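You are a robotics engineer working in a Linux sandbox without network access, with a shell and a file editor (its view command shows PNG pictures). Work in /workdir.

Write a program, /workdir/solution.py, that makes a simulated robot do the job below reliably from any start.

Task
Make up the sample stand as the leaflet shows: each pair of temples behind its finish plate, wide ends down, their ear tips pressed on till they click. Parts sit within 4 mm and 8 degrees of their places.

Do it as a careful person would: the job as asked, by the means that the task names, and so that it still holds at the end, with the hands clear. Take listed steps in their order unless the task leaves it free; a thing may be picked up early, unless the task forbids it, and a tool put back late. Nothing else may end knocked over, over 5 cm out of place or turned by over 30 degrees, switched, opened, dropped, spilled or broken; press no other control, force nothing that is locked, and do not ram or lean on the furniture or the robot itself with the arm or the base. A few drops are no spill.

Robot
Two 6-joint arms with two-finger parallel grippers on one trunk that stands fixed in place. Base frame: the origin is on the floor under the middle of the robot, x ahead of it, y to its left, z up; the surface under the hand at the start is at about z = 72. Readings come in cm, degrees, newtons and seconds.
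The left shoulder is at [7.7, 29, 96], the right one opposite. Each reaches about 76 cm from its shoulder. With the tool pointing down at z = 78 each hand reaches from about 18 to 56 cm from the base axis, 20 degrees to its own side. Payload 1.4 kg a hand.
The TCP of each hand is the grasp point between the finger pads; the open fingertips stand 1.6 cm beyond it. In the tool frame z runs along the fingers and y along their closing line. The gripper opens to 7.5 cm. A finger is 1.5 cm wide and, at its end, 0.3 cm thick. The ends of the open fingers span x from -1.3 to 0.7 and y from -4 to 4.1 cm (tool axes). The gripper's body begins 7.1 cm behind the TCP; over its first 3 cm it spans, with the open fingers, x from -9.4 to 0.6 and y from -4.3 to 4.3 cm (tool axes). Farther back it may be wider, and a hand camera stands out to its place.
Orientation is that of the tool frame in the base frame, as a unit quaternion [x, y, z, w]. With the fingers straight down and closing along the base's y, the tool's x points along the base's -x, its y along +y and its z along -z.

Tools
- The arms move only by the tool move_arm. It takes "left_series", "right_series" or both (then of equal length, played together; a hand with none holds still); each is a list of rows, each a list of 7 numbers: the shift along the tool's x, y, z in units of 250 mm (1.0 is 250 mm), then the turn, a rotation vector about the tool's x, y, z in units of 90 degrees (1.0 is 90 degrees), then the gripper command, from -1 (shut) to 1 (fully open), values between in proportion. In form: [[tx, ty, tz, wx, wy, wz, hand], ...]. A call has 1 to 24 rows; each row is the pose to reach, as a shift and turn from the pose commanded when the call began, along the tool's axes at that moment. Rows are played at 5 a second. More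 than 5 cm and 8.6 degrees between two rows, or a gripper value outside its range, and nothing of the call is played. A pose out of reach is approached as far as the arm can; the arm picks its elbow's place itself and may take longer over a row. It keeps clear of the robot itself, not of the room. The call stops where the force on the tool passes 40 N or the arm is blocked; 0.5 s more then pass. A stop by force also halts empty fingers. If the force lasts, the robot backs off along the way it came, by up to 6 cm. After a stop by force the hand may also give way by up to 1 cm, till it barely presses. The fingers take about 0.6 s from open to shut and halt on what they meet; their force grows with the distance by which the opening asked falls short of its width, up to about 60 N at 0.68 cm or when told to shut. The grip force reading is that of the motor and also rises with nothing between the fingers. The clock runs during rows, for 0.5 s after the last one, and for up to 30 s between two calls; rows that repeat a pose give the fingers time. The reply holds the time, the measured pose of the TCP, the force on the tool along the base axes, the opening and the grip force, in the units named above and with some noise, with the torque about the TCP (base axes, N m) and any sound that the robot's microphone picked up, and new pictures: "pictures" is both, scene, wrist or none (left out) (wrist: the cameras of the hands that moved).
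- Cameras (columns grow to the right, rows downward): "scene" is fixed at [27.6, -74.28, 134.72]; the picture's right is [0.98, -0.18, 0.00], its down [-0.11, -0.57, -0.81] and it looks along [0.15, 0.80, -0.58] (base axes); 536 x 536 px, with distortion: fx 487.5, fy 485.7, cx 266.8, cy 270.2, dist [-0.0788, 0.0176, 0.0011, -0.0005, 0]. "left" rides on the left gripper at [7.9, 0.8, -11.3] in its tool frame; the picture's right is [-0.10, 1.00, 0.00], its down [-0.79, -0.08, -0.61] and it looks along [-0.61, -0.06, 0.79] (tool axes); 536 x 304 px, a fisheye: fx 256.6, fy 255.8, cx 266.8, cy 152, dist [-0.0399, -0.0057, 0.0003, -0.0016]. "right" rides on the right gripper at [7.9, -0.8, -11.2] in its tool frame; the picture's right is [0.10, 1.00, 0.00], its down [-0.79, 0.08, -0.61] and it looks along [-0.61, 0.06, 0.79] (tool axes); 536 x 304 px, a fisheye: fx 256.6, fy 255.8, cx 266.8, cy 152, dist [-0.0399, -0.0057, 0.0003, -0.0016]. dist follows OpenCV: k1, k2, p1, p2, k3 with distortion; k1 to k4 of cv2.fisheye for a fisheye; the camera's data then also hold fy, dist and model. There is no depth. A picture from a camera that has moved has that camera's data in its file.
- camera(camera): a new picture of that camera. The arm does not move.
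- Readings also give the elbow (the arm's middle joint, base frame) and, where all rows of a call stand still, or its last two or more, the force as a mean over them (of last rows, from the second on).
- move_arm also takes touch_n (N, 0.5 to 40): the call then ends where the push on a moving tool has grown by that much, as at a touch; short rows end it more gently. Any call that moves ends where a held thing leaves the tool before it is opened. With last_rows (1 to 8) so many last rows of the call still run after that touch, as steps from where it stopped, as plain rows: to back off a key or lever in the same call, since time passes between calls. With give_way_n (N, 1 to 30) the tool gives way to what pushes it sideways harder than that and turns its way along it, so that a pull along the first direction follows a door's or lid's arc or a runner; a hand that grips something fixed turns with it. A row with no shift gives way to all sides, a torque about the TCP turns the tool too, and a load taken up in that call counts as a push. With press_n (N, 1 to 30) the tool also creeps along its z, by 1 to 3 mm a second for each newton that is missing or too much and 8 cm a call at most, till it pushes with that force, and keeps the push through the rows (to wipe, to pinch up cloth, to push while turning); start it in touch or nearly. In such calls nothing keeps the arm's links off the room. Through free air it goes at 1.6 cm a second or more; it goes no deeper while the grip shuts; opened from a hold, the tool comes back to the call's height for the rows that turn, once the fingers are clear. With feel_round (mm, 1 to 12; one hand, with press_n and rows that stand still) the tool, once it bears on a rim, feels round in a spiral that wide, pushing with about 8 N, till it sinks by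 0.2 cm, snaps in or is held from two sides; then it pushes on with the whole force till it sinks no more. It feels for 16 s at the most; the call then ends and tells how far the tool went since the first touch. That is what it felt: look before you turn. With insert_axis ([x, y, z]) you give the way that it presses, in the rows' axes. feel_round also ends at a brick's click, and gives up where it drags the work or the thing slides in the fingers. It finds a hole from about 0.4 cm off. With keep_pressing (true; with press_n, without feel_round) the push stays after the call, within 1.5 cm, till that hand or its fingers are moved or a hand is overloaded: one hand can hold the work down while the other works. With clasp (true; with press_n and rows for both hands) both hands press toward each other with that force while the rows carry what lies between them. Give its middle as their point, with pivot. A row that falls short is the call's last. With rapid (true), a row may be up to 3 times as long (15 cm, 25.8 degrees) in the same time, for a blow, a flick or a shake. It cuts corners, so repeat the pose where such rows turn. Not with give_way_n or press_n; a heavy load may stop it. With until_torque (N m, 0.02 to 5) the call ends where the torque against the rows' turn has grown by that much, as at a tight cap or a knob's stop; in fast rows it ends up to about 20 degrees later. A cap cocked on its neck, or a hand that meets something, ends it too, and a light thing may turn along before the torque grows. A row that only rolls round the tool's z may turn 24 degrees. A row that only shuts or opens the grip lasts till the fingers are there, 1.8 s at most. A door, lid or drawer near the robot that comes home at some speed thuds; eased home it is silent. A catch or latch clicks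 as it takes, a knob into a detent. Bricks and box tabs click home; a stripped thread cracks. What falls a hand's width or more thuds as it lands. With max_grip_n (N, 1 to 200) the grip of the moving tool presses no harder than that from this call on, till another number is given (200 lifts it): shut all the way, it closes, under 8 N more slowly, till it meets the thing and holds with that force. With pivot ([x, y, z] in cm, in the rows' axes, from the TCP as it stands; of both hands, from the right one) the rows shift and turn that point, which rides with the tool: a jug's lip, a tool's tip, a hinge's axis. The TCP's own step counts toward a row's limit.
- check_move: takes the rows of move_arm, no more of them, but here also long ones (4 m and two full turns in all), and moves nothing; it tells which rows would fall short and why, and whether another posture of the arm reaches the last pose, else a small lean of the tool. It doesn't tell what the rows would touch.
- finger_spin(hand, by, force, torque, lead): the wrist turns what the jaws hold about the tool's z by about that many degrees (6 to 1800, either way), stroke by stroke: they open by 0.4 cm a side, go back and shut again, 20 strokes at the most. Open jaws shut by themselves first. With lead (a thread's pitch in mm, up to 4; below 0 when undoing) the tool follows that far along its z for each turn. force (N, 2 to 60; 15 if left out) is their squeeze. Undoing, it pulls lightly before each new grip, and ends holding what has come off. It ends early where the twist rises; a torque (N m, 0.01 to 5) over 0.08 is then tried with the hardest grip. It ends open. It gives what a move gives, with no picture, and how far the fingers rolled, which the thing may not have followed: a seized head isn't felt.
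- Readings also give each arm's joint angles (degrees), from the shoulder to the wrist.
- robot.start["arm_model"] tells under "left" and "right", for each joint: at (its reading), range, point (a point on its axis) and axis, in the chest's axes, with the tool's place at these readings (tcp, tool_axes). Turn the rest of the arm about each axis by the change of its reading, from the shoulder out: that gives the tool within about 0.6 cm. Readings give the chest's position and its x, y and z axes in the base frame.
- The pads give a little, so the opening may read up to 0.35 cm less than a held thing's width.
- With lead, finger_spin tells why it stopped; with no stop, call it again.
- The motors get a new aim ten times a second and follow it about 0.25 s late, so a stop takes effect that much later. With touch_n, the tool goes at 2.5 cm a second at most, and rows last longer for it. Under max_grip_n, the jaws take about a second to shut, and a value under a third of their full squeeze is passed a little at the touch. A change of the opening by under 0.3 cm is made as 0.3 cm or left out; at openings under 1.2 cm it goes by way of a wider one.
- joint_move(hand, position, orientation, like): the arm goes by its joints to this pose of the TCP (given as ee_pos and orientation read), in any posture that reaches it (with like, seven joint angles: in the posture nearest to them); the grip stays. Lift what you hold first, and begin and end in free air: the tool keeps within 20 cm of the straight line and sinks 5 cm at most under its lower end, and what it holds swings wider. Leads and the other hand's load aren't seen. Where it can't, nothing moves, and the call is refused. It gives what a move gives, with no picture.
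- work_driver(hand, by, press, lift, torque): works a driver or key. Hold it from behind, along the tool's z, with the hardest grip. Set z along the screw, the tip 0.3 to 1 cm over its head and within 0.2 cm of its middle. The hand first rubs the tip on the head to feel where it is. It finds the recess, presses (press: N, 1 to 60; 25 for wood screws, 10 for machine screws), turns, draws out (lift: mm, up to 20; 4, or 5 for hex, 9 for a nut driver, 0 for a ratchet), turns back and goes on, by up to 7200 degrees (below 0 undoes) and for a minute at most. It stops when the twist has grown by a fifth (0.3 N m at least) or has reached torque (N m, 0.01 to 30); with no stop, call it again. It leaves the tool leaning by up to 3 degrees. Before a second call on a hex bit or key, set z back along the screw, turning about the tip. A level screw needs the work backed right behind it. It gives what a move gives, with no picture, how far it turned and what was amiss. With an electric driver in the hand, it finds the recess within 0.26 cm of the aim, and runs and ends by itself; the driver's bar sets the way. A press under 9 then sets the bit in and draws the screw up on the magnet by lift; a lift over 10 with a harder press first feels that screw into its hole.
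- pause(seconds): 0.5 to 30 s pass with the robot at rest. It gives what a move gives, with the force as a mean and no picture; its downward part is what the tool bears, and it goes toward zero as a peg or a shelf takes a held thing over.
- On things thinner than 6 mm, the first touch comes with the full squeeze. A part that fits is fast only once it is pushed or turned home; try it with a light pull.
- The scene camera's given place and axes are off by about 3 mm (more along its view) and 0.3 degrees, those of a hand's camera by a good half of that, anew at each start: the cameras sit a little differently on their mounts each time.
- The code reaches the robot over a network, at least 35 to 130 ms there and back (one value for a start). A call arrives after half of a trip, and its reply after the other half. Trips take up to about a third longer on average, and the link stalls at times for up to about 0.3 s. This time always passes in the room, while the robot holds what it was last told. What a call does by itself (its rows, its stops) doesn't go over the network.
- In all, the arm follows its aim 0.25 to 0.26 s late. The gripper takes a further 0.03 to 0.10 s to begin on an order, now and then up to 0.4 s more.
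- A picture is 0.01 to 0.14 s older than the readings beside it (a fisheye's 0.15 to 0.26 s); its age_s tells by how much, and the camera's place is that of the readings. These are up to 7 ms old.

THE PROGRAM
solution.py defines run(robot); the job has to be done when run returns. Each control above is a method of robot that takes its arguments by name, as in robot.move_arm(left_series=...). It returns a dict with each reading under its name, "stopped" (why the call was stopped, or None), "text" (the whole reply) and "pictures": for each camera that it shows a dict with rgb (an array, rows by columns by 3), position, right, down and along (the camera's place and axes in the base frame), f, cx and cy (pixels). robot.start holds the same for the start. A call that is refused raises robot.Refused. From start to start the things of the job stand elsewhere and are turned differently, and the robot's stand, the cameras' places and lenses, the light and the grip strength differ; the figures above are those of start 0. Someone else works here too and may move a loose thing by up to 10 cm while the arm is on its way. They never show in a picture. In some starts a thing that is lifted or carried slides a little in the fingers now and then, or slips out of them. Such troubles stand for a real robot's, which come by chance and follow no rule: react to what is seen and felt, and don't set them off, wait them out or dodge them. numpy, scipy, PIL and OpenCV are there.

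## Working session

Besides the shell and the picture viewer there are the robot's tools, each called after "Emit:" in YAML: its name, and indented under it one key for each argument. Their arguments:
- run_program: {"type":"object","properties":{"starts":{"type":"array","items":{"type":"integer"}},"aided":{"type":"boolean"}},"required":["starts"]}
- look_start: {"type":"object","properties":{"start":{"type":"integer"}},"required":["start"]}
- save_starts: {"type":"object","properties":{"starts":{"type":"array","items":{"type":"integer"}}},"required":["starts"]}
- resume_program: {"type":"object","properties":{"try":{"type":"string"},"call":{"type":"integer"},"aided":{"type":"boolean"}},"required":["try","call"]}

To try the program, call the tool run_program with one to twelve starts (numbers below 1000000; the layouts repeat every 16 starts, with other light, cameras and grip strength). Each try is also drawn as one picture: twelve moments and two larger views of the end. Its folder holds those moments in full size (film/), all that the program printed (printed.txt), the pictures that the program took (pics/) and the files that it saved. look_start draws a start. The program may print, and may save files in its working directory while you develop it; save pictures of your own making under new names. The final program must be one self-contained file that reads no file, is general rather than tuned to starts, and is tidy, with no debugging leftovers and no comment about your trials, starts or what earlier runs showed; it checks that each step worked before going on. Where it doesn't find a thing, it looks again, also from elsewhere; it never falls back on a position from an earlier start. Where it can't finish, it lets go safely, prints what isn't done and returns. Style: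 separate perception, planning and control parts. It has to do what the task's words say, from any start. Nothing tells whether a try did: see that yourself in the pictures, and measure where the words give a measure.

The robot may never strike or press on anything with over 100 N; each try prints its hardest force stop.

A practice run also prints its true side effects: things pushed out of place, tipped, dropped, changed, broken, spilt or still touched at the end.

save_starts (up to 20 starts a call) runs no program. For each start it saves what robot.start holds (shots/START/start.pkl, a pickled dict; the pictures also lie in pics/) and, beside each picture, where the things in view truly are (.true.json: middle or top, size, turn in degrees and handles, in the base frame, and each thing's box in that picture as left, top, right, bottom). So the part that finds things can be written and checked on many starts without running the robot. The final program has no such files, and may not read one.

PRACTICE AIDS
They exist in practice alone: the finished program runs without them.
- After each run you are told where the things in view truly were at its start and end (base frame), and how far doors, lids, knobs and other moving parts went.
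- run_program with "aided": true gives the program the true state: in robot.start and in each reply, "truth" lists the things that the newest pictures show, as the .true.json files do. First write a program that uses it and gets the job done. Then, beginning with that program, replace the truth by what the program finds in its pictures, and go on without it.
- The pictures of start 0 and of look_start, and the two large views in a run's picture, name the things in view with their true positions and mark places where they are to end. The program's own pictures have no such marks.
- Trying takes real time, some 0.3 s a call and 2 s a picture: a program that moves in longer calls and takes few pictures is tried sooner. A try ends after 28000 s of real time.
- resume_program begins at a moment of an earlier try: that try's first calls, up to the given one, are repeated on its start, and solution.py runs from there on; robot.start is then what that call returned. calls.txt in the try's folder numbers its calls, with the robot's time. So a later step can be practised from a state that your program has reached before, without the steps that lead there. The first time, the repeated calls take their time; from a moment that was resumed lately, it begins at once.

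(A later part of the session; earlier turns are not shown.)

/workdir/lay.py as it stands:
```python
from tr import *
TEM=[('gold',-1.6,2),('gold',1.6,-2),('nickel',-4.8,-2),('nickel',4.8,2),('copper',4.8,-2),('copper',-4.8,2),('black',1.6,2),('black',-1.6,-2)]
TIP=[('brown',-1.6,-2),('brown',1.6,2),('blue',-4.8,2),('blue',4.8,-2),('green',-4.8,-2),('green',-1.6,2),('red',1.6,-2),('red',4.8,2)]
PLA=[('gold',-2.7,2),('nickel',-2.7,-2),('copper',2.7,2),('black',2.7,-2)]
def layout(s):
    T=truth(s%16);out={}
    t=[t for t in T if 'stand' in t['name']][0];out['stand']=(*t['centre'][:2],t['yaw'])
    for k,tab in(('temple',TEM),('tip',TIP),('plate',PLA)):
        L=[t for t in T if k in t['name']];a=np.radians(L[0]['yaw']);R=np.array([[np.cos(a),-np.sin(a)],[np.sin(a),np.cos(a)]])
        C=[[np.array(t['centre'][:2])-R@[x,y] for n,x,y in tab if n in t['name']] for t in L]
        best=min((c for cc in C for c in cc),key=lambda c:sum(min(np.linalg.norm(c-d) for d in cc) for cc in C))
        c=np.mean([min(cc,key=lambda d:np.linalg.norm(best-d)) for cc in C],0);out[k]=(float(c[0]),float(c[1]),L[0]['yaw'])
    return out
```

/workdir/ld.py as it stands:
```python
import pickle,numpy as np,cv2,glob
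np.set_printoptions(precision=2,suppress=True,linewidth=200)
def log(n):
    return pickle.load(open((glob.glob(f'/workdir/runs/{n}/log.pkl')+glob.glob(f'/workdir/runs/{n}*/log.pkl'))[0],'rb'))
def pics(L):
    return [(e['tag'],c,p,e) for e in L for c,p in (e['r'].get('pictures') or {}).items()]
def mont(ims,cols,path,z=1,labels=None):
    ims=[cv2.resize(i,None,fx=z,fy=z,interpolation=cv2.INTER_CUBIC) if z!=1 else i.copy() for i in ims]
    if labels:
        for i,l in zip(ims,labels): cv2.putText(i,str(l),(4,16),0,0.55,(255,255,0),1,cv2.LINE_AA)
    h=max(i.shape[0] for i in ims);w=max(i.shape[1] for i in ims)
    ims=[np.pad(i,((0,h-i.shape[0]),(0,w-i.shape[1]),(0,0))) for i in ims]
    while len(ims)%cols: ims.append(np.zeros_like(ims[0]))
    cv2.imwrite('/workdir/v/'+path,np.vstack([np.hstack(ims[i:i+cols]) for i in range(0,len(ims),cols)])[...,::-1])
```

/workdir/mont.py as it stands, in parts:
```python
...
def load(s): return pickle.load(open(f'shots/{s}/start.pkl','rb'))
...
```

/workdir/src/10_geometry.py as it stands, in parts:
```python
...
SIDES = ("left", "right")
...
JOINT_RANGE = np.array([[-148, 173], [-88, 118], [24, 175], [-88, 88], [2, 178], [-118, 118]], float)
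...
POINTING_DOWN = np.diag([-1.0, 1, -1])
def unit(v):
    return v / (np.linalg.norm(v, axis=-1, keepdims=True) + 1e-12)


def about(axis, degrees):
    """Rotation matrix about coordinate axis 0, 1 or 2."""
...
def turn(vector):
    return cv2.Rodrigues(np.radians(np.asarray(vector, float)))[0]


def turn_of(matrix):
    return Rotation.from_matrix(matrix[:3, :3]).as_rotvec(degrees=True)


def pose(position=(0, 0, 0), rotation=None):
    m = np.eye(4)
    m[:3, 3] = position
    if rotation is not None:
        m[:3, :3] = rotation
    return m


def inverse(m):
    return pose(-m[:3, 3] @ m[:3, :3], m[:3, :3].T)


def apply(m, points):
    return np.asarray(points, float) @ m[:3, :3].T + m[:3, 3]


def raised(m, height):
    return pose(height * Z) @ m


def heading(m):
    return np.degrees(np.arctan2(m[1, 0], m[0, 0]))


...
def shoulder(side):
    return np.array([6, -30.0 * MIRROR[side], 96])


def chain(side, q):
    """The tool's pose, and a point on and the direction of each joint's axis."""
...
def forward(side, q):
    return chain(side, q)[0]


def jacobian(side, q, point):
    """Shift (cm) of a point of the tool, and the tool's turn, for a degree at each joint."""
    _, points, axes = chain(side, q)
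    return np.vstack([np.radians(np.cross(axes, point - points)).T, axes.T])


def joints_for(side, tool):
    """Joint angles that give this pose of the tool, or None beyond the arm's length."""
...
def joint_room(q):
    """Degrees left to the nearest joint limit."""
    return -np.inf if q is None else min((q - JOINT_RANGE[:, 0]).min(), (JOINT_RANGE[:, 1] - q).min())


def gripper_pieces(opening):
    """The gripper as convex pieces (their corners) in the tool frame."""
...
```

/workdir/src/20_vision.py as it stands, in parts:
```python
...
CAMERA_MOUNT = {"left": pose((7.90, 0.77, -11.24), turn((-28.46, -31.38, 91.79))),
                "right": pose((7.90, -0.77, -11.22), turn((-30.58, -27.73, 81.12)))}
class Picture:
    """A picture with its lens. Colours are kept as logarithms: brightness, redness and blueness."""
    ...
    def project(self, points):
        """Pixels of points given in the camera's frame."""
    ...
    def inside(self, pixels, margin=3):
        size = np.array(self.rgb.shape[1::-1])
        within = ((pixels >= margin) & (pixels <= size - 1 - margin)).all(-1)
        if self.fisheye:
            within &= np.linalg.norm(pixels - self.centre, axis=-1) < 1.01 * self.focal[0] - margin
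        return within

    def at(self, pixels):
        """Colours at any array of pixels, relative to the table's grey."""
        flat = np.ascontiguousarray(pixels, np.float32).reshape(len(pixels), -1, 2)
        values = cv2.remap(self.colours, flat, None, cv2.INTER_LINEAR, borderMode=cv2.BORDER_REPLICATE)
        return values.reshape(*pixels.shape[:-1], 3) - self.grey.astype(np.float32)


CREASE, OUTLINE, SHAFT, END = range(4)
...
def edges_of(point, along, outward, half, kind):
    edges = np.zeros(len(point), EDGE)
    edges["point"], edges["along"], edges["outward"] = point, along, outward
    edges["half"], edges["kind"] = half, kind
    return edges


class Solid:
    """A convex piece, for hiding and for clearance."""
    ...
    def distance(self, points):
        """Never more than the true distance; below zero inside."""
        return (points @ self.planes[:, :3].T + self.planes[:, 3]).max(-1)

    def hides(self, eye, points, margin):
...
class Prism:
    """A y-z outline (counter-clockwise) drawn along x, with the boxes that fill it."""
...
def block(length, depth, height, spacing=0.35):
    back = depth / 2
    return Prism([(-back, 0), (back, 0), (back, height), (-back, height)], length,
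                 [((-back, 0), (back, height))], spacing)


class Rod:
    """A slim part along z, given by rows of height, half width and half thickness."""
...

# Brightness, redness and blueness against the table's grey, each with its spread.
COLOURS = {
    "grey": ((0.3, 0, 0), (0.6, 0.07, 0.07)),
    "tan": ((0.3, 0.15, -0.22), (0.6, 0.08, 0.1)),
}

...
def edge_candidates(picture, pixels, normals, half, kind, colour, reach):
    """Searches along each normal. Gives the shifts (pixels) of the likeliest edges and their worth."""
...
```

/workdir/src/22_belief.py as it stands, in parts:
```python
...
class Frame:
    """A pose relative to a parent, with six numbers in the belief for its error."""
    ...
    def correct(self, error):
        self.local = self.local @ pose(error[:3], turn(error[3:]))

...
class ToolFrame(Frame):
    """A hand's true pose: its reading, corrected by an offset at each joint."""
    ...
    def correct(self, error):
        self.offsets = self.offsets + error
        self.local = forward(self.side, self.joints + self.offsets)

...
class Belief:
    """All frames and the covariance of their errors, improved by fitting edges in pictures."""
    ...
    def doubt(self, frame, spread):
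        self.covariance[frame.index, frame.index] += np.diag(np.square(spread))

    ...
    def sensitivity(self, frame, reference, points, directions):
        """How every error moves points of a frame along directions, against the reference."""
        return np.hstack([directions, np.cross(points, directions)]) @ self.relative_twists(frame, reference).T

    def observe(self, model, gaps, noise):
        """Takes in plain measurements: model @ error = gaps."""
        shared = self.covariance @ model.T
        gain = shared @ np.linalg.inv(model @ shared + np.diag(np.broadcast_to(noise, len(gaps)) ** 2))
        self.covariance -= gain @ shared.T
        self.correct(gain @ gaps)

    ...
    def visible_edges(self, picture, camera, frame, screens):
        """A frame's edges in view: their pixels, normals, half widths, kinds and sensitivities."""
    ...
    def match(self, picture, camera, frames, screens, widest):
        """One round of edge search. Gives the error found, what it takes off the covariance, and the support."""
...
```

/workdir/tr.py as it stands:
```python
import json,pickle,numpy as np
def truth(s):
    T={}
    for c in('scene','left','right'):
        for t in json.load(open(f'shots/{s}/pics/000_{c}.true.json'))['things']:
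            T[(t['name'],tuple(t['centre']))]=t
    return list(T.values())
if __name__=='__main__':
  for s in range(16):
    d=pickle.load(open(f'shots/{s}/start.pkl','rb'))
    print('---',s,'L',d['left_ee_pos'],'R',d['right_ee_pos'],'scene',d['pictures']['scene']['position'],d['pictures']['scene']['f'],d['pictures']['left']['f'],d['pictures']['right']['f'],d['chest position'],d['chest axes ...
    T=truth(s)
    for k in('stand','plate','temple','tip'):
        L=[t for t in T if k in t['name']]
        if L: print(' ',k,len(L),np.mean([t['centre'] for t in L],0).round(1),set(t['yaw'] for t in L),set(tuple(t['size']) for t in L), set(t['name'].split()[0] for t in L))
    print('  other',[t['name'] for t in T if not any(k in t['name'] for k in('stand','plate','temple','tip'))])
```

```bash
cd /workdir && python3 - <<'EOF'
s=open('src/20_vision.py').read()
s=s.replace('''    "tan": ((0.3, 0.15, -0.22), (0.6, 0.08, 0.1)),
''','''    "tan": ((0.1, 0.14, -0.19), (0.6, 0.06, 0.08)),
    "gold": ((0, 0.22, -0.56), (0.5, 0.08, 0.17)),
    "nickel": ((0.25, 0.03, 0), (0.5, 0.05, 0.05)),
    "copper": ((-0.1, 0.5, -0.26), (0.5, 0.15, 0.12)),
    "black": ((-0.85, 0.03, 0.04), (0.28, 0.08, 0.08)),
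    "brown": ((-0.5, 0.45, -0.22), (0.4, 0.13, 0.1)),
    "blue": ((-0.2, -0.36, 0.6), (0.5, 0.15, 0.16)),
    "green": ((-0.45, -0.6, -0.35), (0.45, 0.2, 0.13)),
    "red": ((-0.15, 1.03, -0.02), (0.45, 0.2, 0.1)),
''')
s=s.replace('''# Brightness, redness and blueness against''','''class OpenFingers:
    """The outline of the fully open fingers, as their own camera sees it."""

    solids = []

    def __init__(self):
        inner = [(-0.55, 3.72, 1.6), (-5.3, 4.12, -3)]
        outer = [(0.6, 4.02, 1.6), (0.6, 4.2, 0.3), (0.6, 4.5, -0.9), (0.6, 5.31, -3)]
        found = []
        for side, (line, way) in itertools.product((1, -1), ((inner, -1), (outer, 1))):
            line = np.array(line) * (1, side, 1)
            for a, b in zip(line, line[1:]):
                points = np.linspace(a, b, int(np.linalg.norm(b - a) / 0.25))[1:]
                found.append(edges_of(points, unit(b - a), way * side * Y, 0, OUTLINE))
        self.outline = np.concatenate(found)

    def edges(self, eye):
        return self.outline


# Brightness, redness and blueness against''')
open('src/20_vision.py','w').write(s)
EOF
cat > src/24_world.py <<'EOF'
# ======================================================================================
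# Perception: the things of the job
# ======================================================================================

TABLE = 72.0
FINISHES = ("gold", "nickel", "copper", "black")
TIP_FOR = dict(zip(FINISHES, ("brown", "blue", "green", "red")))
COLUMN = dict(zip(FINISHES, (-10.8, -3.6, 3.6, 10.8)))
LOWER_TIER, UPPER_TIER = 2.8, 3.8
STAND_SHAPE = Prism([(-5.2, 0), (5.2, 0), (5.2, UPPER_TIER), (0, UPPER_TIER), (0, LOWER_TIER), (-5.2, LOWER_TIER)],
                    29.2, [((-5.2, 0), (5.2, LOWER_TIER)), ((0, 0), (5.2, UPPER_TIER))])
RACK_FLOOR = 1.2
EIGHT_HOLES = list(itertools.product((-4.8, -1.6, 1.6, 4.8), (-2, 2)))


class Kind:
    """One kind of part and its rack. A part's frame is at the middle of its lower end."""

    def __init__(self, name, shape, size, colours, rack, holes, play):
        self.name, self.shape, self.colours, self.holes, self.play = name, shape, colours, holes, play
        self.width, self.thickness, self.length = size
        self.rack_size, self.rack_shape = rack, block(*rack)


TEMPLE = Kind("temple", Rod([(0, 0.3, 0.1), (6.2, 0.27, 0.1), (7.3, 0.19, 0.1), (10.2, 0.18, 0.1), (10.4, 0.07, 0.05)], 5),
              (0.6, 0.2, 10.4), 2 * FINISHES, (13.35, 8.05, 3.1), EIGHT_HOLES, (0.03, 0.03, 0.01, 1.5, 1.5, 2))
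TIP = Kind("ear tip", Rod([(0, 0.37, 0.27), (2.4, 0.39, 0.28), (4.2, 0.5, 0.35), (4.8, 0.49, 0.35), (5.3, 0.35, 0.25),
                           (5.6, 0.08, 0.06)], 2.5),
           (1.0, 0.7, 5.6), 2 * tuple(TIP_FOR.values()), (13.4, 8.05, 2.45), EIGHT_HOLES, (0.02, 0.02, 0.01, 0.5, 0.5, 1))
PLATE = Kind("plate", block(4, 0.3, 3.2, 0.25), (4.0, 0.3, 3.2), FINISHES, (12.5, 8.05, 1.85),
             list(itertools.product((-2.7, 2.7), (-2, 2))), (0.02, 0.02, 0.01, 0.7, 0.1, 0.4))
KINDS = (TEMPLE, TIP, PLATE)


class Part(Frame):
    def __init__(self, belief, kind, local, parent):
        super().__init__(belief, local, parent, kind.shape)
        self.kind = kind
        belief.doubt(self, kind.play)

    def __str__(self):
        return f"{self.colour} {self.kind.name}"


GRIPPERS = {}


def gripper_solids(opening):
    key = round(opening, 1)
    if key not in GRIPPERS:
        GRIPPERS[key] = [Solid(piece) for piece in gripper_pieces(key)]
    return GRIPPERS[key]


class World:
    """What is known of the arms, the stand, the racks and the parts."""

    def __init__(self):
        self.belief = belief = Belief()
        self.tools, self.cameras, self.greys = {}, {}, {}
        for side in SIDES:
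            tool = self.tools[side] = ToolFrame(belief, side, Frame(belief, np.eye(4)))
            tool.shape = OpenFingers()
            self.cameras[side] = Frame(belief, CAMERA_MOUNT[side], tool)
            belief.doubt(tool.parent, (2, 0.7, 1, 0, 0, 0))
            belief.doubt(tool, (0.8, 1.3, 1.3, 3.5, 1.5, 2.3))
            belief.doubt(self.cameras[side], [0.16] * 6)
        for tool in self.tools.values():
            self.read_joints(tool.side, np.array([5, 25, 85, 70, 90, 0.0]))
            tcp = np.tile(tool.world[:3, 3], (3, 1))
            belief.observe(belief.sensitivity(tool, None, tcp, np.eye(3)), np.zeros(3), 0.6)
        self.seen_from = {}
        self.stand, self.racks, self.parts = None, {}, []

    def add_fixture(self, kind, place, spread):
        """Enters the stand (kind None), or a rack with its parts."""
        shape, colour = (kind.rack_shape, "grey") if kind else (STAND_SHAPE, "tan")
        fixture = Frame(self.belief, place, None, shape, colour)
        self.belief.doubt(fixture, spread)
        if kind:
            self.racks[kind] = fixture
            self.parts += [Part(self.belief, kind, pose((x, y, RACK_FLOOR)), fixture) for x, y in kind.holes]
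        else:
            self.stand = fixture
        return fixture

    @property
    def fixtures(self):
        return ([self.stand] if self.stand else []) + list(self.racks.values())

    def read_joints(self, side, joints):
        self.tools[side].joints = joints
        self.tools[side].correct(np.zeros(6))

    def joints_to(self, side, place):
        """The joint readings at which the tool truly has this pose, or None."""
        tool = self.tools[side]
        joints = joints_for(side, inverse(tool.parent.world) @ place)
        return None if joints is None else joints - tool.offsets

    def tool_at(self, side, joints):
        tool = self.tools[side]
        return tool.parent.world @ forward(side, joints + tool.offsets)

    def screens(self, picture):
        """Everything that can hide an edge: owner, pose, solids and margin."""
        things = [(frame, frame.world, frame.shape.solids, 0.08) for frame in self.fixtures + self.parts]
        for side, tool in self.tools.items():
            own = side == picture.name
            things.append((None, tool.world, gripper_solids(tool.opening)[:7 if own else None], 0.12 if own else 0.4))
        return things

    def balance(self, picture):
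        """Takes the table's grey as the measure of the picture's colours."""
        eye = self.cameras[picture.name].world
        points = np.array(list(itertools.product(np.arange(32, 72, 1.5), np.arange(-30, 33, 1.5), [TABLE])))
        points = points[picture.inside(picture.project(apply(inverse(eye), points)))]
        for _, place, solids, _ in self.screens(picture):
            local = apply(inverse(place), np.vstack([eye[:3, 3], points]))
            points = points[~np.any([solid.hides(local[0], local[1:], 0.4) for solid in solids], 0)]
        picture.grey = self.greys.get(picture.name, picture.grey)
        if len(points) > 15:
            colours = picture.at(picture.project(apply(inverse(eye), points))[:, None])[:, 0]
            greyish = colours[(np.abs(colours) < (0.5, 0.12, 0.12)).all(1)]
            if len(greyish) > 15:
                picture.grey = self.greys[picture.name] = picture.grey + np.median(greyish, 0)

    def receive(self, name, data):
        """Makes a picture ready for fitting, and allows for the arm's travel since its last one."""
        picture = Picture(name, data)
        if name in SIDES:
            tool = self.tools[name]
            joints = joints_for(name, picture.stated_pose @ inverse(CAMERA_MOUNT[name]))
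            travel = np.abs(joints - self.seen_from.get(name, joints)).max()
            self.seen_from[name] = joints
            self.read_joints(name, joints)
            self.belief.doubt(tool, [min(0.07 + 0.008 * travel, 0.3)] * 6)
            self.belief.doubt(tool.parent, [min(0.015 + 0.003 * travel, 0.12)] * 3 + [0] * 3)
        elif name not in self.cameras:
            self.cameras[name] = Frame(self.belief, picture.stated_pose)
            self.belief.doubt(self.cameras[name], (0.3, 0.3, 0.6, 0.25, 0.25, 0.25))
        for fixture in self.fixtures:
            self.belief.doubt(fixture, (0.015, 0.015, 0, 0, 0, 0.04))
        self.balance(picture)
        return picture

    def fit(self, picture, frames, widths=(22, 5)):
        """Fits frames to a picture. Gives each one's kinds of edges in view and their support."""
        gained, support = 0, {}
        for widest in widths:
            error, gained, support = self.belief.match(picture, self.cameras[picture.name], frames,
                                                       self.screens(picture), widest)
            self.belief.correct(error)
        self.belief.covariance -= gained
        return support

    def landmarks(self):
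        """The fixtures, and the parts that stand in them without much play."""
        return self.fixtures + [part for part in self.parts
                                if part.colour and part.kind is not TEMPLE and part.parent in self.fixtures]

    def calibrate_mount(self, picture):
        """Finds how the camera sits on its hand from the open fingers."""
        tool = self.tools[picture.name]
        for widest in (12, 3):
            error, gained, _ = self.belief.match(picture, self.cameras[picture.name], [tool], [], widest)
            self.belief.correct(error)
        self.belief.covariance -= gained

EOF
cat > src/30_planning.py <<'EOF'
# ======================================================================================
# Planning
# ======================================================================================

PAD = np.array([-0.3, 0, 0.5])
PARK = {side: np.array([-45, 18, 83, 78, 90, 0.0]) for side in SIDES}


def surface_points(solid, spacing):
    """Points on the top and the upright edges of a box."""
    low, high = solid.points.min(0), solid.points.max(0)
    x, y, z = (np.linspace(a, b, 1 + int(np.ceil((b - a) / spacing))) for a, b in zip(low, high))
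    return np.array(list(itertools.product(x, y, z[-1:])) + list(itertools.product(x[[0, -1]], y[[0, -1]], z)))


def outer_points(shape):
    """A shape as points with radii."""
    if isinstance(shape, Rod):
        z, half = shape.sections[:, 0], shape.sections[:, 1]
        heights = np.linspace(0.2, z[-1] - 0.3, int(z[-1] / 0.5))
        return np.column_stack([heights[:, None] * Z, np.interp(heights, z, half)])
    spacing = 0.5 if shape is PLATE.shape else 0.9
    return np.pad(np.vstack([surface_points(solid, spacing) for solid in shape.solids]), ((0, 0), (0, 1)))


OUTER_POINTS = {shape: outer_points(shape)
                for shape in [STAND_SHAPE] + [kind.shape for kind in KINDS] + [kind.rack_shape for kind in KINDS]}


def arm_spheres(side, joints):
    """The links from the elbow to the wrist, as centres and radii."""
    points = chain(side, joints)[1]
    centres = np.vstack([np.linspace(points[2], points[3], 7), points[4]])
    return np.column_stack([centres, np.full(len(centres), 4.2)])


class Room:
    """The obstacles for one arm."""

    def __init__(self, world, side, without=(), extra=()):
        self.world, self.side = world, side
        tool = world.tools[side]
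        things = [(frame.shape, frame.world) for frame in world.fixtures + world.parts
                  if frame not in without and frame.parent is not tool] + list(extra)
        self.points = np.vstack([np.column_stack([apply(place, OUTER_POINTS[shape][:, :3]), OUTER_POINTS[shape][:, 3]])
                                 for shape, place in things])
        self.solids = [(solid, inverse(place)) for shape, place in things for solid in shape.solids]

    def hand_clearance(self, place, opening, limit=2.5):
        """The gap between the gripper and anything else, up to a limit."""
        local = apply(inverse(place), self.points[:, :3])
        gap = limit
        for solid in gripper_solids(opening):
            reach = gap + self.points[:, 3:]
            near = ((local > solid.points.min(0) - reach) & (local < solid.points.max(0) + reach)).all(1)
            gap = min(gap, apply(place, solid.points)[:, 2].min() - TABLE,
                      np.min(solid.distance(local[near]) - self.points[near, 3], initial=limit))
        return gap

    def load_clearance(self, shape, place):
        points = apply(place, OUTER_POINTS[shape][:, :3])
        gaps = [solid.distance(apply(back, points)) for solid, back in self.solids] + [points[:, 2] - TABLE]
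        return (np.min(gaps, 0) - OUTER_POINTS[shape][:, 3]).min()

    def clearance(self, joints, opening, load=None):
        place = self.world.tool_at(self.side, joints)
        gap = self.hand_clearance(place, opening)
        if load:
            gap = min(gap, self.load_clearance(load.shape, place @ load.local))
        return gap


class Grasp:
    """How a hand holds a part: the tool's pose in the part's frame, and the opening on the way to it."""

    def __init__(self, kind, side, yaw, pitch):
        self.side, self.yaw, self.pitch = side, yaw, pitch
        self.by_edges = yaw % 180 == 90
        rotation = about(2, yaw) @ about(1, -pitch) @ POINTING_DOWN
        self.tool = pose(-rotation @ PAD, rotation)
        finger_end = apply(self.tool, [(0.6, 0, 1.6), (-0.55, 0, 1.6), (-1.5, 0, 0.7)])[:, 2].min()
        self.depth = {TEMPLE: 2.6, TIP: 2.2, PLATE: 1.15}[kind]
        self.tool = raised(self.tool, kind.length - self.depth - finger_end)
        self.span = ({TEMPLE: 0.37}.get(kind, kind.width) if self.by_edges else kind.thickness)
        self.opening = self.span + (0.8 if kind is PLATE and self.by_edges else 1.5)

    def __str__(self):
        return f"{self.side} hand, yaw {self.yaw}, pitch {self.pitch}"


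def stance_cost(room, place, opening, rise):
    """How awkward it is to work with the tool at this pose and up to rise above it; inf if it can't be done."""
    joints = [room.world.joints_to(room.side, raised(place, height)) for height in (0, rise)]
    spare = min(joint_room(q) for q in joints)
    if spare < 3.5:
        return np.inf
    gap = room.hand_clearance(place, opening)
    if gap > 0.15:
        gap = min(gap, *(room.hand_clearance(raised(place, share * rise), opening) for share in (0.5, 1)))
    if gap <= 0.15:
        return np.inf
    return 6 / spare + 0.6 / gap + 8 / (joints[0][2] - 20)


HALF_TURN = pose(rotation=about(2, 180))


def transfer_options(world, part, goal, origin=None):
    """Ways to take a part to a goal, best first: cost, grasp and the part's pose at the goal."""
    origin = part.world if origin is None else origin
    goals = [goal] if part.kind is PLATE else [goal, goal @ HALF_TURN]
    options = []
    for side in SIDES:
        room = Room(world, side, [part])
        for yaw, pitch in itertools.product((0, 90, 180, 270), range(-40, 76, 4)):
            grasp = Grasp(part.kind, side, yaw, pitch)
            if joint_room(world.joints_to(side, origin @ grasp.tool)) < 3.5:
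                continue
            placing, best = min((stance_cost(room, end @ grasp.tool, grasp.opening, 5), i) for i, end in enumerate(goals))
            if placing < np.inf:
                cost = placing + stance_cost(room, origin @ grasp.tool, grasp.opening, 4.5) + ((pitch - 15) / 40) ** 2
                if cost < np.inf:
                    options.append((cost, grasp, goals[best]))
    return sorted(options, key=lambda option: option[0])


def line_to(world, side, start, end, spacing=1.0):
    """Joint angles along a straight move of the tool, or None if it leaves the arm's reach."""
    shift, spin = end[:3, 3] - start[:3, 3], turn_of(end @ inverse(start))
    count = int(np.ceil(max(np.linalg.norm(shift) / spacing, np.linalg.norm(spin) / 5, 1)))
    path = [world.joints_to(side, pose(start[:3, 3] + share * shift, turn(share * spin) @ start[:3, :3]))
            for share in np.arange(1, count + 1) / count]
    return path if min(joint_room(q) for q in path) > 0.5 else None


def route(room, start, goal, opening, load=None):
    """Joint way points from start to goal that keep clear of everything, or None."""
    world, side = room.world, room.side
    ends = [(world.tool_at(side, q)[:3, 3], room.clearance(q, opening, load)) for q in (start, goal)]

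    def wanted(joints):
        point = world.tool_at(side, joints)[:3, 3]
        return min(2.2, *(gap - 0.15 + 0.22 * max(np.linalg.norm(point - end) - 1.5, 0) for end, gap in ends))

    def free(a, b):
        shares = np.linspace(0, 1, 2 + int(np.abs(b - a).max() / 1.5))[1:]
        steps = [a + share * (b - a) for share in shares]
        return all(room.clearance(q, opening, load) >= wanted(q) for q in steps[::6] + steps)

    def above(joints, height):
        for retreat in (0, 0.3, 0.7, 1.2):
            place = raised(world.tool_at(side, joints), height)
            place[:2, 3] += retreat * height * unit(shoulder(side)[:2] - place[:2, 3])
            lifted = world.joints_to(side, place)
            if joint_room(lifted) > 2:
                return lifted
        return joints

    if free(start, goal):
        return [goal]
    rises = [[q for q in (above(end, height) for height in (3, 6, 10, 15, 21)) if free(end, q)] or [end]
             for end in (start, goal)]
    pairs = sorted(itertools.product(*rises), key=lambda pair: np.abs(np.diff([start, *pair, goal], axis=0)).max(1).sum())
    for first, last in pairs:
        if free(first, last):
            return [first, last, goal]
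    random = np.random.default_rng(0)
    for _ in range(150):
        first, last = pairs[random.integers(len(pairs))]
        middle = above((first + last) / 2, 8) + random.normal(0, 14, 6)
        if joint_room(middle) > 2 and free(first, middle) and free(middle, last):
            return [first, middle, last, goal]
    return None


def viewpoint(room, target, distance, swing=0):
    """Joint angles from which the hand's camera has the target in the clear part of its picture, or None."""
    offset = target - shoulder(room.side)
    for pitch in range(0, 75, 3):
        rotation = about(2, np.degrees(np.arctan2(offset[1], offset[0])) + swing) @ about(1, -pitch) @ POINTING_DOWN
        eye = target - distance * rotation @ about(1, -24) @ Z
        joints = room.world.joints_to(room.side, pose(eye - rotation @ CAMERA_MOUNT[room.side][:3, 3], rotation))
        if joint_room(joints) > 5 and room.clearance(joints, 7.5) > 2.4:
            return joints
    return None

EOF
cat > src/40_control.py <<'EOF'
# ======================================================================================
# Control
# ======================================================================================

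# Friction makes a moving joint trail its aim, and weight makes it sag. A joint stays put under a
# short pulse of its aim up to a threshold (first row: downward in angle), and follows a share of the rest.
LAG = np.array([0.32, 1.42, 0.83, 0.88, 0.66, 0.58])
SAG = np.array([0, 0.18, 0.18, 0, 0, 0])
PULSE_THRESHOLD = np.array([[0.55, 2.6, 1.5, 1.8, 0.5, 0.85], [0.55, 2.1, 1.25, 1.25, 0.5, 0.85]])
PULSE_SHARE = np.array([0.27, 0.55, 0.8, 0.7, 0.25, 0.35])
SMALLEST_STEP = np.array([0.03, 0.3, 0.15, 0.15, 0.05, 0.08])
LARGEST_PULSE = np.array([0.4, 0.9, 0.8, 0.8, 0.45, 0.5])
STEP_SCATTER = np.array([0.04, 0.22, 0.14, 0.14, 0.05, 0.09])
STIFFNESS = np.radians([80, 80, 80, 25, 10, 10])  # N m for each degree


class Trouble(Exception):
    """A step did not work."""


class Arm:
    """Moves one arm in joint angles, making up for its friction."""

    def __init__(self, robot, world, side):
        self.robot, self.world, self.side = robot, world, side
        self.tool = world.tools[side]
        self.threshold = PULSE_THRESHOLD.copy()
        self.opening = 7.5
        self.take_in(robot.start)
        self.aim = self.tool.joints

    @property
    def joints(self):
        return self.tool.joints

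    def take_in(self, reply):
        self.reply = reply
        side = self.side
        read = pose(reply[side + "_ee_pos"], Rotation.from_quat(reply[side + "_orientation"]).as_matrix())
        joints = np.delete(reply[side + "_joint angles"], 2)
        tool = forward(side, joints)
        gap = np.r_[read[:3, 3] - tool[:3, 3], turn_of(read @ inverse(tool))]
        weights = np.array([60] * 3 + [12] * 3)
        model = np.vstack([weights[:, None] * jacobian(side, joints, tool[:3, 3]), 20 * np.eye(6)])
        self.world.read_joints(side, joints + np.linalg.lstsq(model, np.r_[weights * gap, np.zeros(6)], rcond=None)[0])
        self.tool.opening = max(reply[side + "_grip_width"], 0)

    def play(self, aims, picture=False, **options):
        """Sends rows of joint aims, putting in more where they lie too far apart."""
        rows, last = [], self.aim
        for aim in np.clip(aims, JOINT_RANGE[:, 0] - (0, 0, 5, 0, 0, 0), JOINT_RANGE[:, 1]):
            move = inverse(forward(self.side, last)) @ forward(self.side, aim)
            count = int(max(np.linalg.norm(move[:3, 3]) / 4.7, np.linalg.norm(turn_of(move)) / 8.2)) + 1
            rows += list(np.linspace(last, aim, count + 1)[1:])
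            last = aim
        batches = np.array_split(rows, int(np.ceil(len(rows) / 24)))
        for batch in batches:
            back = inverse(forward(self.side, self.aim))
            moves = [back @ forward(self.side, aim) for aim in batch]
            series = [np.r_[move[:3, 3] / 25, turn_of(move) / 90, self.opening / 3.75 - 1].tolist() for move in moves]
            wanted = {"pictures": "wrist"} if picture and batch is batches[-1] else {}
            self.take_in(self.robot.move_arm(**{self.side + "_series": series}, **wanted, **options))
            self.aim = batch[-1]
            if self.reply["stopped"]:
                self.aim = self.joints
                raise Trouble(f"the {self.side} arm was stopped: {self.reply['stopped']}")

    def follow(self, way_points, speed=3.8, picture=False):
        """Moves through joint way points, speed cm a row at most, and comes to rest on the last."""
        points = np.array([self.joints, *way_points])
        places = [forward(self.side, q) for q in points]
        moves = [inverse(a) @ b for a, b in zip(places, places[1:])]
        lengths = [max(np.linalg.norm(move[:3, 3]), np.linalg.norm(turn_of(move)) / 1.9) + 1e-6 for move in moves]
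        along = np.r_[0, np.cumsum(lengths)]
        count = int(np.ceil(along[-1] / speed + 0.7))
        pace = np.ones(count)
        pace[[0, -1]] = 0.6
        stations = np.r_[0, np.cumsum(pace)] / pace.sum() * along[-1]
        path = np.column_stack([np.interp(stations, along, angles) for angles in points.T])
        aims, resting, lead = [], path[0].copy(), np.zeros(6)
        for joints in path[1:]:
            moved = np.abs(joints - resting) > 0.25 * LAG
            lead = np.where(moved, np.sign(joints - resting) * LAG, lead)
            resting = np.where(moved, joints, resting)
            aims.append(joints + lead - SAG)
        self.play(aims + [aims[-1]] * 2 + [path[-1] - SAG], picture)

    def step(self, change, picture=False):
        """A small move: held aims for the joints that go far, pulses for the others."""
        start, way = self.joints, np.sign(change)
        far = np.abs(change) > LARGEST_PULSE
        index = (way > 0).astype(int), np.arange(6)
        held = change + way * LAG
        pulse = way * self.threshold[index] + change / PULSE_SHARE
        rows = [0 * change, np.where(far, held, pulse)] + [np.where(far, held, change)] * (3 if far.any() else 0) + [change]
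        self.play(start - SAG + rows, picture)
        missed = way * (change - (self.joints - start))
        self.threshold[index] += np.where(far, 0, np.clip(0.4 * missed / PULSE_SHARE, -0.2, 0.2))

    def home_in(self, goal, scale, tries=8):
        """Steps until scale @ (goal - joints) is under 1 in size. Gives that size."""
        for attempt in range(tries + 1):
            gap = scale @ (goal - self.joints)
            if np.linalg.norm(gap) < 1 or attempt == tries:
                break
            change = best_step(scale, gap)
            if not change.any():
                break
            self.step(change)
        return np.linalg.norm(gap)

    def set_opening(self, opening, picture=False):
        self.opening = opening
        self.play([self.joints - SAG] * 3, picture)


def best_step(scale, gap):
    """The joint step that is expected to leave the least of a scaled gap; few joints scatter less."""
    best, least = np.zeros(6), gap @ gap
    for chosen in itertools.product((False, True), repeat=6):
        chosen = np.array(chosen)
        columns = scale[:, chosen]
        change = np.zeros(6)
        change[chosen] = np.linalg.solve(columns.T @ columns + 0.05 * np.eye(chosen.sum()), columns.T @ gap)
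        change = np.sign(change) * np.maximum(np.abs(change), SMALLEST_STEP)
        scatter = chosen * (0.6 * STEP_SCATTER + 0.1 * np.minimum(np.abs(change), 1))
        cost = ((gap - scale @ change) ** 2).sum() + ((scale * scatter) ** 2).sum()
        if cost < least:
            best, least = change, cost
    return best

EOF
cat > dev/dbg.py <<'EOF'
import pickle,time
np.set_printoptions(precision=2,suppress=True,linewidth=200)
LOG=[]
class Rec:
    def __init__(s,robot): s._r=robot;s.start=robot.start;s.Refused=robot.Refused;s.tag='';s.last=robot.start;s.n=0;LOG.append(dict(tag='start',r=robot.start,call='start',kw={}))
    def __getattr__(s,name):
        def f(**kw):
            r=getattr(s._r,name)(**kw);s.n+=1;LOG.append(dict(tag=s.tag,call=name,kw=kw,r=r));s.last={**s.last,**r};return r
        return f
def save(): pickle.dump(LOG,open('log.pkl','wb'))
TEM=[('gold',-1.6,2),('gold',1.6,-2),('nickel',-4.8,-2),('nickel',4.8,2),('copper',4.8,-2),('copper',-4.8,2),('black',1.6,2),('black',-1.6,-2)]
TIPS=[('brown',-1.6,-2),('brown',1.6,2),('blue',-4.8,2),('blue',4.8,-2),('green',-4.8,-2),('green',-1.6,2),('red',1.6,-2),('red',4.8,2)]
PLA=[('gold',-2.7,2),('nickel',-2.7,-2),('copper',2.7,2),('black',2.7,-2)]
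def from_layout(W,lay):
    P=lambda k:pose((*lay[k][:2],72),about(2,lay[k][2]))
    W.add_fixture(None,P('stand'),[.05,.05,0,0,0,.3])
    for kind,k,tab in((TEMPLE,'temple',TEM),(TIP,'tip',TIPS),(PLATE,'plate',PLA)):
        W.add_fixture(kind,P(k),[.05,.05,0,0,0,.3])
        for p in W.parts:
            if p.kind is kind: p.colour=[n for n,x,y in tab if abs(x-p.local[0,3])+abs(y-p.local[1,3])<.1][0]
def overlay(W,pic,frames,z=2):
    im=cv2.resize(pic.rgb,None,fx=z,fy=z,interpolation=cv2.INTER_CUBIC);cam=W.cameras[pic.name];scr=W.screens(pic)
    for f in frames:
        v=W.belief.visible_edges(pic,cam,f,scr)
        if not len(v['kind']): continue
        sh,w=edge_candidates(pic,v['pixels'],v['normals'],v['half'],v['kind'],f.colour,np.full(len(v['kind']),2.5));s=(w*np.exp(-.5*(sh/.8)**2)).max(1)
        for p,w,k in zip(v['pixels'],s,v['kind']): cv2.circle(im,tuple(((p+.5)*z*16-8).astype(int)),26 if k==END else 11,(0,255,0) if w>.2 else (255,0,255),-1,cv2.LINE_AA,4)
    return im[::-1,::-1] if pic.fisheye else im
def true_of(r,part):
    c=apply(part.world,[0,0,part.kind.length/2]);T=[t for t in r.get('truth',[]) if part.colour in t['name'] and part.kind.name in t['name']]
    if not T: return 'not listed'
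    t=min(T,key=lambda t:np.linalg.norm(c-t['centre']))
    return 'true-est %s tilt %s (est %.1f) yaw %s (est %.0f) z %s'%(np.array(t['centre'])-c,t['tilt'],np.degrees(np.arccos(min(1,part.world[2,2]))),t['yaw'],heading(part.world),t['foot_top_z'])
EOF
python3 - <<'EOF'
import sys;sys.path.insert(0,'/workdir')
from lay import *
open('/workdir/dev/layouts.py','w').write('LAYOUTS='+repr([{k:tuple(round(float(x),2) for x in v) for k,v in layout(s).items()} for s in range(16)])+'\n')
EOF
cat > lib.py <<'EOF'
import glob
from ld import *
for _f in sorted(glob.glob('/workdir/src/*.py'))+['/workdir/dev/dbg.py','/workdir/dev/layouts.py']: exec(compile(open(_f).read(),_f,'exec'))
EOF
cat > t7.py <<'EOF'
from lib import *
import sys
def temple_seat(i): return pose((COLUMN[FINISHES[i//2]]+(-1.6,1.6)[i%2],2.6,1.2))
for s in range(16):
    W=World();from_layout(W,LAYOUTS[s]);t0=time.time();print(s,LAYOUTS[s]['stand']);T=[]
    for kind in KINDS:
        out=[];used=[]
        for i in range(len(kind.holes)):
            fin=FINISHES[i if kind is PLATE else i//2];col=TIP_FOR[fin] if kind is TIP else fin
            par,loc=(W.stand,temple_seat(i)) if kind is TEMPLE else (T[i],pose((0,0,7))) if kind is TIP else (W.stand,pose((COLUMN[fin],-2.6,1.2)))
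            C=[p for p in W.parts if p.kind is kind and p.colour==col and p not in used];best=None
            for p in C:
                keep=None
                if kind is TIP: W.parts.remove(T[i])
                o=transfer_options(W,p,par.world@loc)
                if kind is TIP: W.parts.append(T[i])
                if o and(best is None or o[0][0]<best[0][0]): best=(o[0],p)
            p=best[1] if best else C[0];used.append(p);p.parent,p.local=par,loc
            if kind is TEMPLE: T.append(p)
            out.append('%s%s%d(%.0f)'%(best[0][1].side[0],'e' if best[0][1].by_edges else 'f',best[0][1].pitch,best[0][0]) if best else '--')
        print('    ',' '.join(out))
EOF
time python3 t7.py
```

```text
0 (53.5, 2.6, -85.0)
     le24(1) le28(1) le32(1) le32(2) le36(1) le40(2) le52(2) le60(3)
     lf36(2) lf40(3) lf40(2) re44(2) re36(2) re32(2) re32(2) re32(2)
     re52(4) re36(3) re36(3) re36(3)
1 (48.6, 8.2, -96.0)
     le24(1) le24(1) le24(1) le28(1) le24(1) le24(1) le28(1) le32(1)
     le28(2) le32(2) le28(2) lf28(2) le28(1) le28(2) rf32(1) rf28(1)
     re64(11) lf44(3) re36(3) re36(3)
2 (47.5, 1.9, -78.0)
     le24(1) le24(1) le24(1) le28(1) le28(1) le32(2) le44(2) le56(2)
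     re44(2) re40(2) re36(2) re32(2) re28(1) re28(2) re24(1) re28(2)
     rf36(3) rf32(3) re36(3) re36(3)
3 (52.1, 5.8, -90.0)
     le24(1) le28(1) le28(1) le28(1) le32(1) le32(2) le40(2) le44(2)
     le36(2) le52(3) le36(2) re48(3) le32(2) re36(2) re32(2) re28(2)
     re52(4) rf40(3) re36(3) rf20(3)
4 (52.0, -3.5, -103.0)
     le32(1) le32(2) le32(1) le36(2) le40(2) le40(2) rf48(2) rf52(2)
     le60(3) rf48(3) rf44(2) rf36(2) re32(1) rf28(2) re24(1) rf24(1)
     re52(4) re36(3) re36(3) re36(3)
5 (64.0, 3.4, -85.0)
     le36(2) le44(2) le48(2) le52(3) le56(2) le64(5) re56(2) re60(3)
     le44(2) le52(4) le48(3) le60(3) le60(3) re56(4) re52(2) re52(2)
     -- re56(4) re56(3) re48(3)
6 (41.4, 1.5, 163.0)
     lf32(2) lf28(2) lf24(1) le28(2) le24(1) le20(1) le24(1) le24(1)
     rf28(1) rf24(2) rf24(1) rf28(2) re24(1) rf24(1) re16(1) rf24(1)
     rf32(3) rf28(3) rf16(3) rf16(3)
7 (61.1, 1.8, -89.0)
     le36(2) le40(2) le44(2) le44(2) le52(2) le56(4) le64(7) --
     le40(2) le48(3) le44(2) le52(3) re52(2) re48(3) re44(2) re40(2)
     re60(5) re52(4) re52(3) re48(3)
8 (63.2, -2.8, -85.0)
     le44(2) le44(2) le52(2) le60(3) re52(2) le72(8) re72(4) re64(5)
     re68(5) re60(6) re60(3) re52(3) re48(2) re48(3) re44(2) re44(2)
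     re56(4) re52(4) re52(3) re48(3)
9 (51.6, 12.2, 52.0)
     le24(1) le28(1) le28(1) le28(1) le28(1) le32(1) le28(1) le28(1)
     rf24(1) rf24(1) rf32(1) le36(2) le28(1) le36(2) le36(2) le48(2)
     -- -- -- --
10 (48.1, 7.1, -47.0)
     le20(1) le24(1) lf16(1) lf24(1) lf24(1) lf24(2) lf32(1) lf36(2)
     le32(2) re36(2) re36(2) re36(2) re36(2) re36(2) re36(2) re40(2)
     re36(3) re36(3) re36(3) re36(3)
11 (43.9, -3.6, -83.0)
     le20(1) le20(1) le24(1) lf20(1) le32(1) le36(2) rf40(2) rf44(2)
     lf24(1) lf24(2) lf28(1) rf24(2) re20(1) rf24(1) re16(1) rf4(1)
     rf16(3) rf12(3) rf12(3) rf12(3)
12 (53.0, 3.5, -85.0)
     le24(1) le24(1) le28(1) le28(2) le36(1) le40(2) le48(2) le56(3)
     lf48(3) re56(4) re48(2) re44(2) re40(2) re36(2) re32(1) re28(2)
     re52(4) re36(3) re36(3) re36(3)
13 (54.7, 11.6, -107.0)
     le32(1) le32(2) le32(1) le32(1) le32(1) le28(1) le32(1) le32(1)
     le40(2) le52(3) le44(2) le56(3) le36(2) rf48(2) rf40(2) rf36(2)
     -- le52(4) re48(4) re36(3)
14 (50.3, 2.8, -82.0)
     le24(1) le28(1) le28(1) le32(2) le32(1) le36(2) le44(2) le56(2)
     re56(3) re48(3) re44(2) re36(2) re32(2) re28(2) re28(1) re28(2)
     re36(4) rf32(3) re36(3) re36(3)
15 (63.7, 2.1, -93.0)
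     le44(2) le44(2) le48(2) le48(3) le56(2) le60(5) le68(3) le72(4)
     le48(3) le60(6) le52(3) re64(4) le56(3) re52(3) re48(2) re44(2)
     -- re52(4) re48(3) re48(3)
real	0m44.973s
user	0m45.025s
sys	0m0.068s
```

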